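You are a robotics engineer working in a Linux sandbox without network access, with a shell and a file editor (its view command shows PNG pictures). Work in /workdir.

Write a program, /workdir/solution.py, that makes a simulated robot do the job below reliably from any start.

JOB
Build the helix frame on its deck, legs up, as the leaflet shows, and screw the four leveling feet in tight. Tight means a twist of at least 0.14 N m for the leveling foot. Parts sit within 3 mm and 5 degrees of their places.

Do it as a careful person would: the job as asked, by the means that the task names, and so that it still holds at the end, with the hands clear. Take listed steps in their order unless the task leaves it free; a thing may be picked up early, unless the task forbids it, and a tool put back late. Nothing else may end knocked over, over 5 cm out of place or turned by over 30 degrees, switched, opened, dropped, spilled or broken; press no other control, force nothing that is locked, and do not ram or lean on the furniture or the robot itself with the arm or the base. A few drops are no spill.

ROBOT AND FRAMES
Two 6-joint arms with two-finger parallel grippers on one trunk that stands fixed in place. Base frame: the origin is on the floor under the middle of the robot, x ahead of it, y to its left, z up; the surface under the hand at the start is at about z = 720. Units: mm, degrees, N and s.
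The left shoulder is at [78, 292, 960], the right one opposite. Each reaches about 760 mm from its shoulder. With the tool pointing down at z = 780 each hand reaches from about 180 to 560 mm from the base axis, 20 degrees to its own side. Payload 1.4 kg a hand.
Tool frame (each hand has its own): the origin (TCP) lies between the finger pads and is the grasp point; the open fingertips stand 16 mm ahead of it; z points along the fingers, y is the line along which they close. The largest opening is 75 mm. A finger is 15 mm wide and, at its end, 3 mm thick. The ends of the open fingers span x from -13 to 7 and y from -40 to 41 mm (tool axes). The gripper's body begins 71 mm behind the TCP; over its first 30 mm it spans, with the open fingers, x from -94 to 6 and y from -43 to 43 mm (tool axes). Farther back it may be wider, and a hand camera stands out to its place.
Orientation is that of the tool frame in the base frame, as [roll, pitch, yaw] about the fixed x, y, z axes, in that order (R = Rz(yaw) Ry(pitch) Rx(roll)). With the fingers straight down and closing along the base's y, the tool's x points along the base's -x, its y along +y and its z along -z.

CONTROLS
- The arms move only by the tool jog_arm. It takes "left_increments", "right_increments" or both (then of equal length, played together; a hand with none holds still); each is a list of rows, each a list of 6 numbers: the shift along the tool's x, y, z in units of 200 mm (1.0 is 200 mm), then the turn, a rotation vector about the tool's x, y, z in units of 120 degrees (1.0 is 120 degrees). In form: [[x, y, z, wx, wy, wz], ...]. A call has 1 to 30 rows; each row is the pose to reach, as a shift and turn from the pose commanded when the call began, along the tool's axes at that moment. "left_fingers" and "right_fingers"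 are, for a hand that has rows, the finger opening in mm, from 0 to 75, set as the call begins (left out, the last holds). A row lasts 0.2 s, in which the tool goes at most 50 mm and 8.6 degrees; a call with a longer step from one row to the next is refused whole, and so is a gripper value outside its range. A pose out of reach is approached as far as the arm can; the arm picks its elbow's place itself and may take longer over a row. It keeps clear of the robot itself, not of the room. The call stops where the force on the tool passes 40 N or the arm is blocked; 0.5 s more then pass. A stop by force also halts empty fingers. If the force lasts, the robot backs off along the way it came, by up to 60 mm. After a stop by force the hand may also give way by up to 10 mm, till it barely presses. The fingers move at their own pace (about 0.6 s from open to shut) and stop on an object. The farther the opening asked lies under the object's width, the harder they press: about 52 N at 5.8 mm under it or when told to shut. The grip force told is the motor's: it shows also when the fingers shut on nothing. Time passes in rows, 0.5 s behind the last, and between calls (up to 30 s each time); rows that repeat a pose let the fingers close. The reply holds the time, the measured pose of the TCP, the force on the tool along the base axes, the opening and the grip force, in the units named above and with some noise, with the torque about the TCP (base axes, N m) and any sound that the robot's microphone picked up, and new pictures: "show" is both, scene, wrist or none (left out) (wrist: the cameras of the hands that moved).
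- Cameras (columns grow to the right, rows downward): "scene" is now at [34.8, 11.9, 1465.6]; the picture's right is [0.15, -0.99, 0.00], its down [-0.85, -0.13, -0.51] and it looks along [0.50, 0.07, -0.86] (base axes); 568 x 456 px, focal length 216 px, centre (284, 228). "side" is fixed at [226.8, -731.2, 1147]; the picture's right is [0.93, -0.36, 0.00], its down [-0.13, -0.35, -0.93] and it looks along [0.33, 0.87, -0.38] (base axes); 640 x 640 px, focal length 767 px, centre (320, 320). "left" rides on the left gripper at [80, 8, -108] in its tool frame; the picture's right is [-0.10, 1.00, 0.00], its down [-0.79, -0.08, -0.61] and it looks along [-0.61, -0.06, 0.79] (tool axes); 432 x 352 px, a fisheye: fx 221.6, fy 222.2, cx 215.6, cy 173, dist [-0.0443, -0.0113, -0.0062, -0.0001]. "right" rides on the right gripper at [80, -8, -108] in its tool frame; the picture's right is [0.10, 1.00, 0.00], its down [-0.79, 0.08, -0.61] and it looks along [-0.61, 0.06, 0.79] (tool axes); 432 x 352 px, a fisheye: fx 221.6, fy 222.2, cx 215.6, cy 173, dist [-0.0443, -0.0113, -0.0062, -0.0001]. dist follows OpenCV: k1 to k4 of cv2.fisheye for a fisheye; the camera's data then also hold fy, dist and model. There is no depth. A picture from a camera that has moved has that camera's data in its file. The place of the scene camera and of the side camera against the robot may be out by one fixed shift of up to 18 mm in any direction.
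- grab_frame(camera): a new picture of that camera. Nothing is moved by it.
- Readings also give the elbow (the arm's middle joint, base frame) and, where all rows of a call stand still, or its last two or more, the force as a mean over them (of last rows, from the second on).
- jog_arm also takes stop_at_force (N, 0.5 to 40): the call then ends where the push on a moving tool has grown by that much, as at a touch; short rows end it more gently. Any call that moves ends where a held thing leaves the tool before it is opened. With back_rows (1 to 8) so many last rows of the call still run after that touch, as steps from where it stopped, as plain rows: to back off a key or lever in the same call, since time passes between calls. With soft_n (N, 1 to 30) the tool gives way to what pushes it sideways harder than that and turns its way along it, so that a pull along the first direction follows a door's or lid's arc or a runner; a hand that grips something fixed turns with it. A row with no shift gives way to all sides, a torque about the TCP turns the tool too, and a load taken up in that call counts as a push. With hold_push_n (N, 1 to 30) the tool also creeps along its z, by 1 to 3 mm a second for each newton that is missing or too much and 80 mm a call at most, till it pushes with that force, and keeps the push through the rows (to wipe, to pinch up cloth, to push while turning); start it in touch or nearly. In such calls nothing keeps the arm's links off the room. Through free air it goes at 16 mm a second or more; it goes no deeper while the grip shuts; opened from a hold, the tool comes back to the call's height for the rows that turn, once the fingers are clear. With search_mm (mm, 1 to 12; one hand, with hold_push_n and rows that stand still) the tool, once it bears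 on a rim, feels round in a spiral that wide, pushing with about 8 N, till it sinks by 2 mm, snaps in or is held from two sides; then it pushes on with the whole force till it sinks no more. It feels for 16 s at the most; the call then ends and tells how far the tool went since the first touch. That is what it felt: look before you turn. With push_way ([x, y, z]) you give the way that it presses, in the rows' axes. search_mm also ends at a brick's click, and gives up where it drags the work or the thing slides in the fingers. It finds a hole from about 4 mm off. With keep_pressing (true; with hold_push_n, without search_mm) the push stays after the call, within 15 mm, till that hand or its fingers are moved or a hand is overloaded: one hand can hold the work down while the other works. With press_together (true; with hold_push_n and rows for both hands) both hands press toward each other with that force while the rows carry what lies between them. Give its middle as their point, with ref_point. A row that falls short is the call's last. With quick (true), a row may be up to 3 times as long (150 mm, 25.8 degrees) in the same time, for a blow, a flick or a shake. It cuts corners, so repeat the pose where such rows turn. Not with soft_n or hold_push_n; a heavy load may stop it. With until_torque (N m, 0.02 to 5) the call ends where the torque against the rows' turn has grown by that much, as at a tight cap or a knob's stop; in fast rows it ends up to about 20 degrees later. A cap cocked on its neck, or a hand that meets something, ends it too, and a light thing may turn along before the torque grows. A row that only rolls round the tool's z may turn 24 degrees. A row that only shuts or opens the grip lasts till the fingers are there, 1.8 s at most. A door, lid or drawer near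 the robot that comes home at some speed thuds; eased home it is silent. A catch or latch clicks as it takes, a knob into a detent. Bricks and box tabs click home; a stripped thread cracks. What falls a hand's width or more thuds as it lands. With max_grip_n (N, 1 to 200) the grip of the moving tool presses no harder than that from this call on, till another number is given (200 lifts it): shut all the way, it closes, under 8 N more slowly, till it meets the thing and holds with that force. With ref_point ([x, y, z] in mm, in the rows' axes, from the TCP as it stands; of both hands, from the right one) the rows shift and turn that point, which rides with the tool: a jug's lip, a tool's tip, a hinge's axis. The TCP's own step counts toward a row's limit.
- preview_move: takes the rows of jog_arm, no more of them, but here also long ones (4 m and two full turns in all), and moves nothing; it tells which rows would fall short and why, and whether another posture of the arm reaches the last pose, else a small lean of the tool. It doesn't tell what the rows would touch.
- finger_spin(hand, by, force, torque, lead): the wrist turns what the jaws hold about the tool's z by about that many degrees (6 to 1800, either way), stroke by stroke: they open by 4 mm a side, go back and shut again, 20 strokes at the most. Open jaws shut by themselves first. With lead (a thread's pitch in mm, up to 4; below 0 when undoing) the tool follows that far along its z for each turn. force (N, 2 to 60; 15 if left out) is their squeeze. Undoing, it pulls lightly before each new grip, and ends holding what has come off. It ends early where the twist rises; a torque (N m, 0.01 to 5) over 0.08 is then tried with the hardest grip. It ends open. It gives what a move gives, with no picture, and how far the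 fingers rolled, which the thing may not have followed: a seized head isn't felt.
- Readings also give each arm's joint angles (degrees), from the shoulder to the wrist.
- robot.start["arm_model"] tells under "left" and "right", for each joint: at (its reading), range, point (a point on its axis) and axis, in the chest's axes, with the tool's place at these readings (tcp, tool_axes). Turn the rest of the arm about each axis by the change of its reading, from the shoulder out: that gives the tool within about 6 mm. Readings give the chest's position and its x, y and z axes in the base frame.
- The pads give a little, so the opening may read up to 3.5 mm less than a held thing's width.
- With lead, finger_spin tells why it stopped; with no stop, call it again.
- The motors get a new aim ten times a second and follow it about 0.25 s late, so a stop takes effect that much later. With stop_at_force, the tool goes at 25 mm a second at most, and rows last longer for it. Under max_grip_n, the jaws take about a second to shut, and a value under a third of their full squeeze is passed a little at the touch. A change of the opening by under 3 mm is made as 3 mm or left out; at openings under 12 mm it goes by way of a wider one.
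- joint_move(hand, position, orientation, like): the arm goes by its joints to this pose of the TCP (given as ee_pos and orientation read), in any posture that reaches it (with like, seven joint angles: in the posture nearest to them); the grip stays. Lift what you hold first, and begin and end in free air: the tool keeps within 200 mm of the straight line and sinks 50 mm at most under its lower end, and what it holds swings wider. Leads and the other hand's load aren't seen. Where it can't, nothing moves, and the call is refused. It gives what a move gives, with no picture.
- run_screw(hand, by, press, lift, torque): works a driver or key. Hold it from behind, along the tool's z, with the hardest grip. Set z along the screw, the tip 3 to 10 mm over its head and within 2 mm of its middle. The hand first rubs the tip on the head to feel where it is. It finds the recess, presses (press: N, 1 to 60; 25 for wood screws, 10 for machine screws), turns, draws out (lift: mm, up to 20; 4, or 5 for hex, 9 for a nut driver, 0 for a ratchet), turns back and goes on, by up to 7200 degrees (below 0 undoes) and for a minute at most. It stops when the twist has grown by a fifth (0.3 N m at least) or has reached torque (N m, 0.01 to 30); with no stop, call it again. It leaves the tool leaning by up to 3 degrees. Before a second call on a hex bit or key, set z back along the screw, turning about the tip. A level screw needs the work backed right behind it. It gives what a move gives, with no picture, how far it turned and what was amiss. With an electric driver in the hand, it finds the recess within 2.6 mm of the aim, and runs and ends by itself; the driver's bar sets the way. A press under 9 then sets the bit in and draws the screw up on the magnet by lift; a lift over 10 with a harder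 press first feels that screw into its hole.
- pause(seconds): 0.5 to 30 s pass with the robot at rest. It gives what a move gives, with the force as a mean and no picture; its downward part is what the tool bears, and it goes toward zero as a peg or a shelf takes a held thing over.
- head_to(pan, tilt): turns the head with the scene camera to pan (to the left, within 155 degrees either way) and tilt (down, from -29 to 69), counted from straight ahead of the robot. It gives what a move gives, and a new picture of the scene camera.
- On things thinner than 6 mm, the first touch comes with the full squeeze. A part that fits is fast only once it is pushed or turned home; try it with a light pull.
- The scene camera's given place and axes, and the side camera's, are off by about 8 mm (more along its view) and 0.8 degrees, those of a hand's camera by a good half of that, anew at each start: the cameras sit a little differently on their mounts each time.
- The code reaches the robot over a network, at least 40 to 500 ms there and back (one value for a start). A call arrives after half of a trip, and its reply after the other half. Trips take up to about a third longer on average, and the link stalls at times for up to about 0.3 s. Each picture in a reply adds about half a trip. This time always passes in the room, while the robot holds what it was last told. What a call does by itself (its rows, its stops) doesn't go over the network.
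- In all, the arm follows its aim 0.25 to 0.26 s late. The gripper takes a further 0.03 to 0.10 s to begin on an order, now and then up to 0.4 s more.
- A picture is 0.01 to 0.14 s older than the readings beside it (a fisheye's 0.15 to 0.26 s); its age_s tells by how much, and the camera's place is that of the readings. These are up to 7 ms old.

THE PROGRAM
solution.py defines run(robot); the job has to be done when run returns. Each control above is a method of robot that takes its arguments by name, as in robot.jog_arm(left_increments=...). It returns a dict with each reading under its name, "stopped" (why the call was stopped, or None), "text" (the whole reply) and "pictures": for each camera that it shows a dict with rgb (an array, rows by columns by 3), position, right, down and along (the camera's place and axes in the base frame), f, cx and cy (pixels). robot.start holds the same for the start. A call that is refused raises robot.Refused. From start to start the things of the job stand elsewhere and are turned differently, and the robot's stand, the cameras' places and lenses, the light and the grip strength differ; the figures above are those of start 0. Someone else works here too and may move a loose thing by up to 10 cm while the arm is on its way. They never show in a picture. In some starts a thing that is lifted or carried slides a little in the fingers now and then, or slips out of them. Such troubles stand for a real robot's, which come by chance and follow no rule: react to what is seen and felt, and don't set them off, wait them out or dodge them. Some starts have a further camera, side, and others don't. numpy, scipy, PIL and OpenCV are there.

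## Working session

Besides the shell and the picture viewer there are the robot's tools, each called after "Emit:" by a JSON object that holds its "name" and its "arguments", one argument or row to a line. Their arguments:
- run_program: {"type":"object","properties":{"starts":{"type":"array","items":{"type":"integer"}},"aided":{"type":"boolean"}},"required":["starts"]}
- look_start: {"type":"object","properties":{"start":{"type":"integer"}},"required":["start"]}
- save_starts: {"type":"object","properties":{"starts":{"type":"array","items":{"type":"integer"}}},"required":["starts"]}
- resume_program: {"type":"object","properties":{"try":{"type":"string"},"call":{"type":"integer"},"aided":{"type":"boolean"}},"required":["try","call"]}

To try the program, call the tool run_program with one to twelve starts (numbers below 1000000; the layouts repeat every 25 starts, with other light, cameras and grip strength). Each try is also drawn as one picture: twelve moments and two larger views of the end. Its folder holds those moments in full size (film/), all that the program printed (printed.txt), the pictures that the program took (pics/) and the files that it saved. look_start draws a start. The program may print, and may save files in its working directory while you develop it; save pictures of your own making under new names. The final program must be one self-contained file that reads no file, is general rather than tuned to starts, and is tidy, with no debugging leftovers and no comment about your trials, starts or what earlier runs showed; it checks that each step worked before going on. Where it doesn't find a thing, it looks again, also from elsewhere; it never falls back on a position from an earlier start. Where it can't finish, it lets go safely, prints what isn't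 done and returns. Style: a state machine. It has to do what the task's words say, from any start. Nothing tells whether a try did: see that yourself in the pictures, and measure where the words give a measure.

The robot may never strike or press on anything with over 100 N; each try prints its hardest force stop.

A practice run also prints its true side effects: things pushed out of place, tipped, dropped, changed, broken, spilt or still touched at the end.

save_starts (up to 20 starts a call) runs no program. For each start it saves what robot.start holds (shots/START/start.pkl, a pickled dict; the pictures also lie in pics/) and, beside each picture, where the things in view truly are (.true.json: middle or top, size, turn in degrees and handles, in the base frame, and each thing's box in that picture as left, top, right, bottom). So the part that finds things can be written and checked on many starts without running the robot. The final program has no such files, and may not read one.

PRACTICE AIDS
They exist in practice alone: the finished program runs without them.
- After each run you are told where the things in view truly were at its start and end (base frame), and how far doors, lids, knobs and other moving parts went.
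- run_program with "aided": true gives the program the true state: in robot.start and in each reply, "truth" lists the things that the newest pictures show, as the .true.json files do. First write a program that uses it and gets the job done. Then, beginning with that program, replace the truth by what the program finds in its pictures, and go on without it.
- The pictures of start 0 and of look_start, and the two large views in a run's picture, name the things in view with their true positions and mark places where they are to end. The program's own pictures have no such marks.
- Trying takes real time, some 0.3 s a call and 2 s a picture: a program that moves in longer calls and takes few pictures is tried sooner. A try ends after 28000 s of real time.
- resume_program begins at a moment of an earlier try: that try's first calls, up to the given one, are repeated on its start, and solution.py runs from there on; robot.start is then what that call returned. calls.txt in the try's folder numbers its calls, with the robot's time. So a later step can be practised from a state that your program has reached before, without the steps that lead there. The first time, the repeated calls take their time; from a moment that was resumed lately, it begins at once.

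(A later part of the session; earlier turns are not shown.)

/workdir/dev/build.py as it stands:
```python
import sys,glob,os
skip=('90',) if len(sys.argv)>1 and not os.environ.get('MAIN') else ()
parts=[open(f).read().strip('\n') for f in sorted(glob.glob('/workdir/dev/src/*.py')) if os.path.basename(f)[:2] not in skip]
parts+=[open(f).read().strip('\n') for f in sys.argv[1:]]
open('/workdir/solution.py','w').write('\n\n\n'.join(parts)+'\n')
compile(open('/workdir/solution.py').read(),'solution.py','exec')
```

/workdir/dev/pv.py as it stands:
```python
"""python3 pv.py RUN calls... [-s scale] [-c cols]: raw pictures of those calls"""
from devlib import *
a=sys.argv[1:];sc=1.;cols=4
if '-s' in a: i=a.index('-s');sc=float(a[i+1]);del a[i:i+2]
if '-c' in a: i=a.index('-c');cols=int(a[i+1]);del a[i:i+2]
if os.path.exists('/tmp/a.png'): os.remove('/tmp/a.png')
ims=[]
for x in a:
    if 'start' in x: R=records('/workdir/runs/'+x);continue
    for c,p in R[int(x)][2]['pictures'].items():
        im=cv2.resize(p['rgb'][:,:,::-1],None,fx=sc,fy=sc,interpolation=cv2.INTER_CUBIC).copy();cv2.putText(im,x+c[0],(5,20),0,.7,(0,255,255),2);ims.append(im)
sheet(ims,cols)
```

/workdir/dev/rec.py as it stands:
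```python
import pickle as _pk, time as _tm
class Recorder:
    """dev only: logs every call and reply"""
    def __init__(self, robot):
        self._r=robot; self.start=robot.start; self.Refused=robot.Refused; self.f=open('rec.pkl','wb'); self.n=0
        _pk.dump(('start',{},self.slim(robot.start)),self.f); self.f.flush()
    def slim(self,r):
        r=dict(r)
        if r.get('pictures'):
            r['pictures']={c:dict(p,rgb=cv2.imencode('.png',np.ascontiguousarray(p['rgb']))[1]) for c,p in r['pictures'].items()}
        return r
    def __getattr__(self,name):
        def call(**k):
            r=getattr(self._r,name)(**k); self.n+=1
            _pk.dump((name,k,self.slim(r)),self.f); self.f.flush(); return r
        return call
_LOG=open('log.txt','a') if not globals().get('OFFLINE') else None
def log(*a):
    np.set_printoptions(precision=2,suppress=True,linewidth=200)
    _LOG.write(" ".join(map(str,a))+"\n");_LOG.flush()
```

```bash
cd /workdir/runs; cut -c1-170 014_start11/log.txt | sed 's/  */ /g' | head -64
```

```text
goal left (450, -60, 840) [ 41. 60. 44. 61. 75. -47.] room 9
 settle [1.3 -1.9 2.6 -0.2 -0.3 -0.1] lag[-0.08 -0.39 0.9 -0.3 -0.07 0.04]
 pause [1.0 -0.0 0.5 0.0 -0.0 -0.0] lag[ 0.07 -0.45 0.59 -0.33 0. 0.11]
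 creep [0.3 -0.9 1.1 -0.0 -0.1 -0.1] lag[ 0.15 -1. 1.02 -0.89 0. 0.38] mv [ 0.12 -0.1 0.06 -0.03 -0. 0.01]
 creep [0.5 2.0 -4.7 0.2 0.3 0.5] lag[ 0.01 -1.24 0.46 -0.37 -0.05 0.18] mv [-0.26 -0.03 1.35 -0.97 0.05 0.4 ]
 creep [-1.9 0.4 -2.2 0.1 0.4 -0.2] lag[ 0.11 -1.17 -0.85 0.63 -0.19 -0.21] mv [ 0.24 -0.32 0.05 0.33 -0.26 -0.37]
 creep [0.9 -0.9 4.8 -0.3 -0.2 -0.0] lag[ 0.03 0.71 0.13 -0.11 0.49 0.18] mv [-0.06 0.09 -1.69 0.93 0.12 0.06]
 led [-1.8 1.5 -5.5 0.4 0.5 0.1] lag[ 0.03 0.46 -0.27 0.01 0.51 0.11]
 led [-0.9 1.0 1.1 0.1 0.1 -0.0] lag[ 0.05 -0.89 0.18 -0.54 0.5 -0.19]
 pause [-0.8 0.9 1.3 0.1 0.1 -0.0] lag[ 0.06 -0.87 0.19 -0.52 0.53 -0.19]
 std [0.3 0.5 0.9 0.2 0.0 -0.0] lag[ 0.03 -0.28 0.34 -0.37 -0.09 0.07]
 slow [-0.1 2.1 -4.6 0.4 0.4 0.2] lag[ 0.17 -0.51 -0.41 0.19 -0.01 -0. ]
 same [0.8 0.4 -2.5 0.3 0.2 0.1] lag[ 0.05 -0.85 0.71 -0.36 -0.12 0.01]
 alt [-2.3 -1.3 -1.3 0.2 0.1 0.1] lag[-0.28 -0.05 -0.6 0.36 -0.11 -0.33]
skip (450, -130, 900)
goal left (400, 150, 860) [21. 34. 86. 59. 90. 21.] room 29
 settle [0.5 0.6 1.8 -0.1 -0.2 0.0] lag[ 0.11 0.22 -0.28 0.15 0.01 0.07]
 pause [0.2 0.5 1.6 -0.0 -0.2 -0.0] lag[ 0.06 0.17 -0.25 0.08 -0.03 0.1 ]
 creep [-0.3 -0.5 -0.5 -0.1 0.1 0.0] lag[ 0.16 0.64 -0.26 -0.4 -0.29 0.23] mv [ 0.09 0.33 0. -0.11 -0.14 0.15]
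 creep [-0.0 1.5 0.4 0.2 0.0 -0.0] lag[-0.08 -0.69 -0.22 0.28 0.23 -0.15] mv [-0.16 -0.11 -0.04 0.21 0.27 -0.18]
 creep [-0.4 -0.7 -0.3 0.1 0.0 0.0] lag[ 0.04 0.58 0.25 -0.4 -0.33 0.08] mv [ 0.25 0.09 0.02 -0.16 -0.13 0.27]
 creep [0.5 0.4 -0.3 -0.1 -0.1 0.2] lag[ 0.03 -0.67 0.15 -0.2 -0.29 -0.23] mv [-0.23 -0.08 0.11 -0.2 -0.07 -0.07]
 led [1.3 -0.4 2.0 -0.1 -0.3 0.1] lag[ 0.06 0.78 0.46 -0.43 0.23 -0.31]
 led [1.3 -0.2 2.1 -0.1 -0.3 0.1] lag[ 0.12 0.79 0.47 -0.47 0.22 -0.29]
 pause [1.2 -0.3 1.9 -0.1 -0.3 0.1] lag[ 0.09 0.76 0.45 -0.45 0.23 -0.31]
 std [0.3 -0.2 -0.6 0.1 0.0 0.0] lag[ 0. -0.13 -0.16 0.18 -0.05 -0.02]
 slow [-0.7 1.3 -1.8 0.2 0.4 0.2] lag[ 0.16 -0.26 -0.3 0.05 -0.06 -0.05]
 same [1.2 -0.4 -2.0 0.0 -0.3 0.0] lag[ 0.01 -0.14 -0.4 0.75 -0.11 -0.02]
 alt [-0.1 0.4 1.3 -0.0 0.1 0.1] lag[ 0.13 0.05 -0.02 -0.22 0.1 -0.02]
goal left (300, 150, 900) [ 23. 5. 117. 57. 90. 83.] room 31
 settle [-0.8 -0.2 0.6 0.1 -0.0 -0.2] lag[-0.12 0.16 -0.26 0. -0.11 0.05]
 pause [-0.4 -0.1 0.6 0.1 -0.1 -0.2] lag[-0.06 0.15 -0.25 0.07 -0.1 0.08]
 creep [0.9 0.0 0.1 -0.1 -0.2 0.2] lag[-0.1 0.74 -0.25 -0.28 -0.38 0.18] mv [-0.2 0.1 0. -0.24 -0.12 0.15]
 creep [-1.9 -0.2 -0.4 0.1 0.4 -0.1] lag[ 0.06 0.59 -0.25 0.09 -0.33 -0.29] mv [ 0.23 0.15 -0. 0.5 -0.05 -0.09]
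 creep [1.0 0.5 0.0 -0.0 -0.1 0.0] lag[ 0.07 -0.78 -0.18 -0.2 0.38 -0.14] mv [-0.31 -0.07 -0.07 -0.43 0.08 -0.15]
 creep [0.1 0.1 1.3 0.0 -0.2 -0.1] lag[ 0.03 -0.5 0.28 0.01 0.29 0.23] mv [ 0.2 -0.33 0.04 0.17 0.09 0.09]
 led [-1.4 -0.2 -0.6 0.1 0.3 -0.1] lag[-0.09 0.6 0.29 -0.43 -0.37 0.22]
 led [-1.4 0.2 -0.1 0.1 0.4 -0.1] lag[ 0.01 0.66 0.33 -0.54 -0.35 0.25]
 pause [-1.4 0.2 -0.2 0.1 0.4 -0.1] lag[ 0.01 0.65 0.33 -0.53 -0.35 0.25]
 std [0.3 0.7 -0.5 0.2 0.1 0.1] lag[ 0.09 -0.09 -0.19 0.05 -0.14 0.05]
 slow [0.5 -0.2 -1.1 0.2 0.2 0.2] lag[-0.04 -0.32 -0.09 0.07 -0.11 -0.22]
 same [1.7 -1.9 -0.4 -0.2 -0.2 -0.0] lag[-0.17 -0.21 -0.05 0.45 0.05 -0.09]
 alt [0.2 -0.8 0.3 -0.1 0.0 0.3] lag[-0.08 0.02 -0.14 0.03 0.05 -0.34]
goal right (440, 130, 900) [48. 56. 41. 52. 89. -1.] room 7
 settle [-0.3 0.9 7.3 0.2 -0.5 0.0] lag[-0.15 0.21 0.69 -0.57 -0.22 0.01]
 pause [-0.3 0.9 7.1 0.2 -0.4 0.0] lag[-0.15 0.19 0.68 -0.56 -0.22 0.01]
 creep [0.6 0.5 -1.7 0.0 0.0 -0.0] lag[-0.18 0.41 0.42 -0.28 -0.38 0. ] mv [-0.16 0.58 0.75 -0.87 -0.24 0.01]
 creep [-0.4 -1.3 -1.3 -0.3 0.4 -0.0] lag[-0.11 -0.96 0.68 0. -0.28 -0.01] mv [-0.07 -0.07 -0.08 0.59 -0.09 0.01]
 creep [-2.1 -0.5 -2.6 -0.4 0.4 0.1] lag[ 0.07 -1.16 0.73 -0.59 0.37 -0.02] mv [ 0.22 -0.04 0.32 -0.14 0.15 0.01]
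 creep [3.7 4.2 10.7 1.3 -1.2 -0.1] lag[-0.18 -0.91 1.1 -0.35 -0.39 -0.07] mv [-0.14 -0.45 -1.4 -0.53 -0.02 0.05]
 led [-1.2 -1.9 -2.9 -0.2 0.2 0.1] lag[-0.12 -0.43 -0.75 0.36 -0.28 -0.17]
 led [-2.1 -1.9 -2.9 -0.5 0.3 0.0] lag[ 0.01 0.59 -0.1 -0.27 0.28 0.3 ]
 pause [-2.1 -1.9 -3.0 -0.5 0.3 0.0] lag[ 0.01 0.62 -0.19 -0.19 0.28 0.3 ]
 std [0.9 0.2 0.6 0.2 0.0 -0.1] lag[ 0.04 -0.14 0.45 -0.15 0.04 -0.05]
 slow [0.3 -1.4 1.3 0.1 0.1 -0.1] lag[ 0.1 0.34 -0.24 -0.07 0.05 0.02]
 same [0.3 0.4 -3.4 -0.3 0.1 0.0] lag[-0.08 -0.64 0.63 -0.26 -0.14 0.03]
 alt [-3.2 -1.4 -4.3 -0.4 0.4 -0.0] lag[-0.2 0.61 -1.86 0.72 -0.11 -0.16]
skip (520, -300, 900)
```

```bash
cd /workdir/runs/013_start11; grep -v fit_foot log.txt | sed -e 's/ inn \[[^]]*\]//; s/ F \[.*//' | cut -c1-130 | awk '/^119 ==/{f=1} f' | grep -v "== " | head -60; cd ../../dev; python3 aims.py 013_start11 113 117;  python3 pv.py 013_start11 99 105 106 113 114 118 -c 4 -s 0.9
```

```text
123 look r + ok 0.75/434 | cross joist 0.54/35 d[-0.1 -0.0 -1.6 0.0 -0.6 -0.0] T est-true [-0.3 -0.1 -0.5] z815 tilt 2/2
124 look r  ok 0.73/346 | cross joist 0.77/18 d[0.0 -0.0 0.0 -0.0 0.0 -0.0] T est-true [-0.9 -0.2 0.1] z798 tilt 0/0
124   misfit [1.3 0.0 48.8 1.2 0.0 49.5]
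125   misfit [0.5 -0.2 36.2 -0.5 -0.2 40.8]
126   misfit [0.3 0.2 31.5 -2.0 0.4 39.9]
127   misfit [2.5 -0.2 33.7 -1.2 -0.0 41.2]
128 look r  ok 0.72/301
128   misfit [2.0 1.5 34.0 0.2 1.6 41.4]
129 PRINT the cross joist didn't go home
133 look r + ok 0.73/318 | cross joist 0.60/27 d[-1.4 0.0 -6.0 -0.0 -2.6 0.0] T est-true [0.8 -0.4 0.1] z811 tilt 4/4
133 PRINT the cross joist has slid in the fingers
135 look r + ok 0.76/586 | cross joist 0.48/43 d[0.5 0.0 0.2 0.0 -0.2 0.0] T est-true [0.7 0.4 0.1] z816 tilt 1/1
136 look r  ok 0.73/507 | cross joist 0.49/25 d[0.1 -0.0 0.1 -0.0 -0.0 -0.0] T est-true [1.3 -0.2 0.2] z798 tilt 1/0
136   misfit [1.1 -1.8 48.6 1.6 -1.8 49.8]
137   misfit [4.4 -3.1 40.3 1.8 -3.1 45.4]
138   misfit [4.7 0.5 39.5 1.0 0.6 45.5]
139   misfit [4.3 1.2 38.3 0.4 1.3 44.7]
140 look r  ok 0.73/349
140   misfit [3.7 1.1 38.3 0.3 1.2 44.6]
141 PRINT the cross joist didn't go home
145 look r + ok 0.75/583 | cross joist 0.44/39 d[0.2 0.0 0.0 0.0 -0.1 -0.0] T est-true [1.0 -0.2 -0.3] z818 tilt 1/1
146 look r  ok 0.71/498 | cross joist 0.43/22 d[0.1 -0.0 -0.1 -0.0 -0.1 -0.0] T est-true [0.5 -0.0 -0.4] z799 tilt 0/0
146   misfit [1.4 -0.6 49.5 0.7 -0.6 49.8]
147   misfit [3.1 -4.9 39.6 2.1 -4.8 45.1]
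148   misfit [3.8 -1.5 40.2 1.2 -1.4 46.2]
149   misfit [1.7 0.2 40.9 -0.7 0.3 46.4]
150 look r  ok 0.74/293
150   misfit [2.6 0.3 41.2 -0.1 0.4 46.5]
151 PRINT the cross joist didn't go home
155 look r + ok 0.78/645 | cross joist 0.49/43 d[0.1 -0.0 -0.5 0.0 -0.3 0.0] T est-true [1.3 0.0 0.9] z821 tilt 0/0
156 look r  ok 0.72/528 | cross joist 0.36/18 d[0.0 0.0 0.0 0.0 0.0 0.0] T est-true [0.7 0.7 2.2] z796 tilt 2/0
156   misfit [-0.8 0.6 49.0 -0.6 0.6 49.5]
157   misfit [0.2 -0.4 45.5 0.0 -0.4 47.6]
158   misfit [1.7 0.7 41.6 -0.6 0.7 46.7]
159   misfit [0.7 1.8 43.2 -1.6 1.8 47.8]
160 look r  ok 0.75/380
160   misfit [2.3 1.9 43.2 -0.5 2.0 47.6]
161 PRINT the cross joist didn't go home
165 look r + ok 0.77/420 | cross joist 0.58/38 d[-1.5 -0.0 -6.2 -0.0 -5.6 0.0] T est-true [0.5 0.1 0.8] z815 tilt 6/5
165 PRINT the cross joist has slid in the fingers
165 PRINT the cross joist can't be seated as it lies in the fingers
165 PRINT the cross joist can't be handed over
166 PRINT not done: 3 x cross joist, 4 x leg, 4 x foot
114 r 18 shk q [ 19.  -6. 155.   2.  99.  18.] lag [-0.11  0.09 -0.47 -0.1   0.05 -0.1 ] mv [-0.7  3.8  2.5 -5.4 -0.2  0.5]
115 r 13 shk q [ 19.  -2. 154.   1. 100.  19.] lag [-0.63  0.57  2.02 -4.74 -1.   -1.1 ] mv [ 0.8  4.1 -1.1 -1.4  1.   0.8]
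116 r 29 shk q [ 19.  -0. 153.   1. 100.  19.] lag [-0.54 -0.46  2.96 -5.14 -0.75 -1.07] mv [-0.1  1.3 -0.9  0.1 -0.3 -0.1]
117 r 29 shk q [ 19.  -0. 152.   1. 100.  19.] lag [-0.76 -0.68  3.28 -5.6  -1.29 -1.26] mv [ 0.2  0.2 -0.3  0.5  0.5  0.2]
```

View /tmp/a.png

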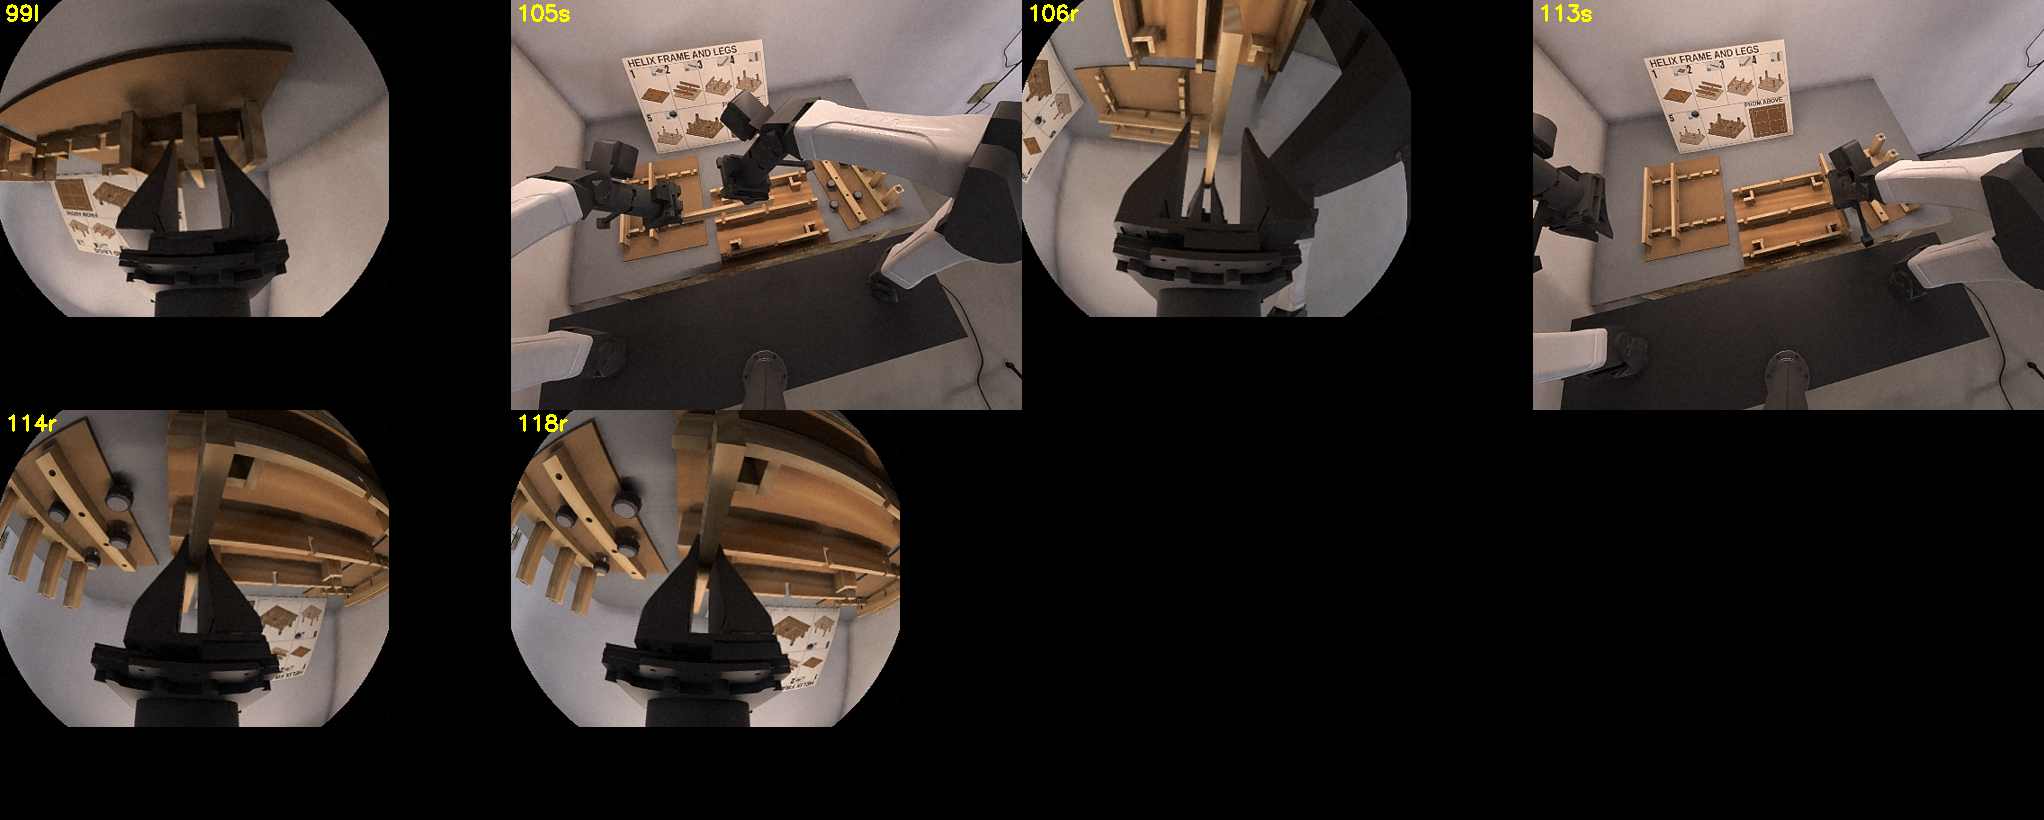

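```bash
cd /workdir/dev; wc -l src/*.py; cat mk.sh
```

```text
   121 src/10_geom.py
   103 src/20_shape.py
   125 src/25_parts.py
   247 src/30_view.py
    77 src/40_kin.py
   207 src/50_world.py
    70 src/55_survey.py
   122 src/60_arm.py
    31 src/62_relief.py
   136 src/63_feet.py
   254 src/65_plan.py
   496 src/90_job.py
  1989 total
cd /workdir/dev; MAIN=1 python3 build.py rec.py spy.py "$@"
```

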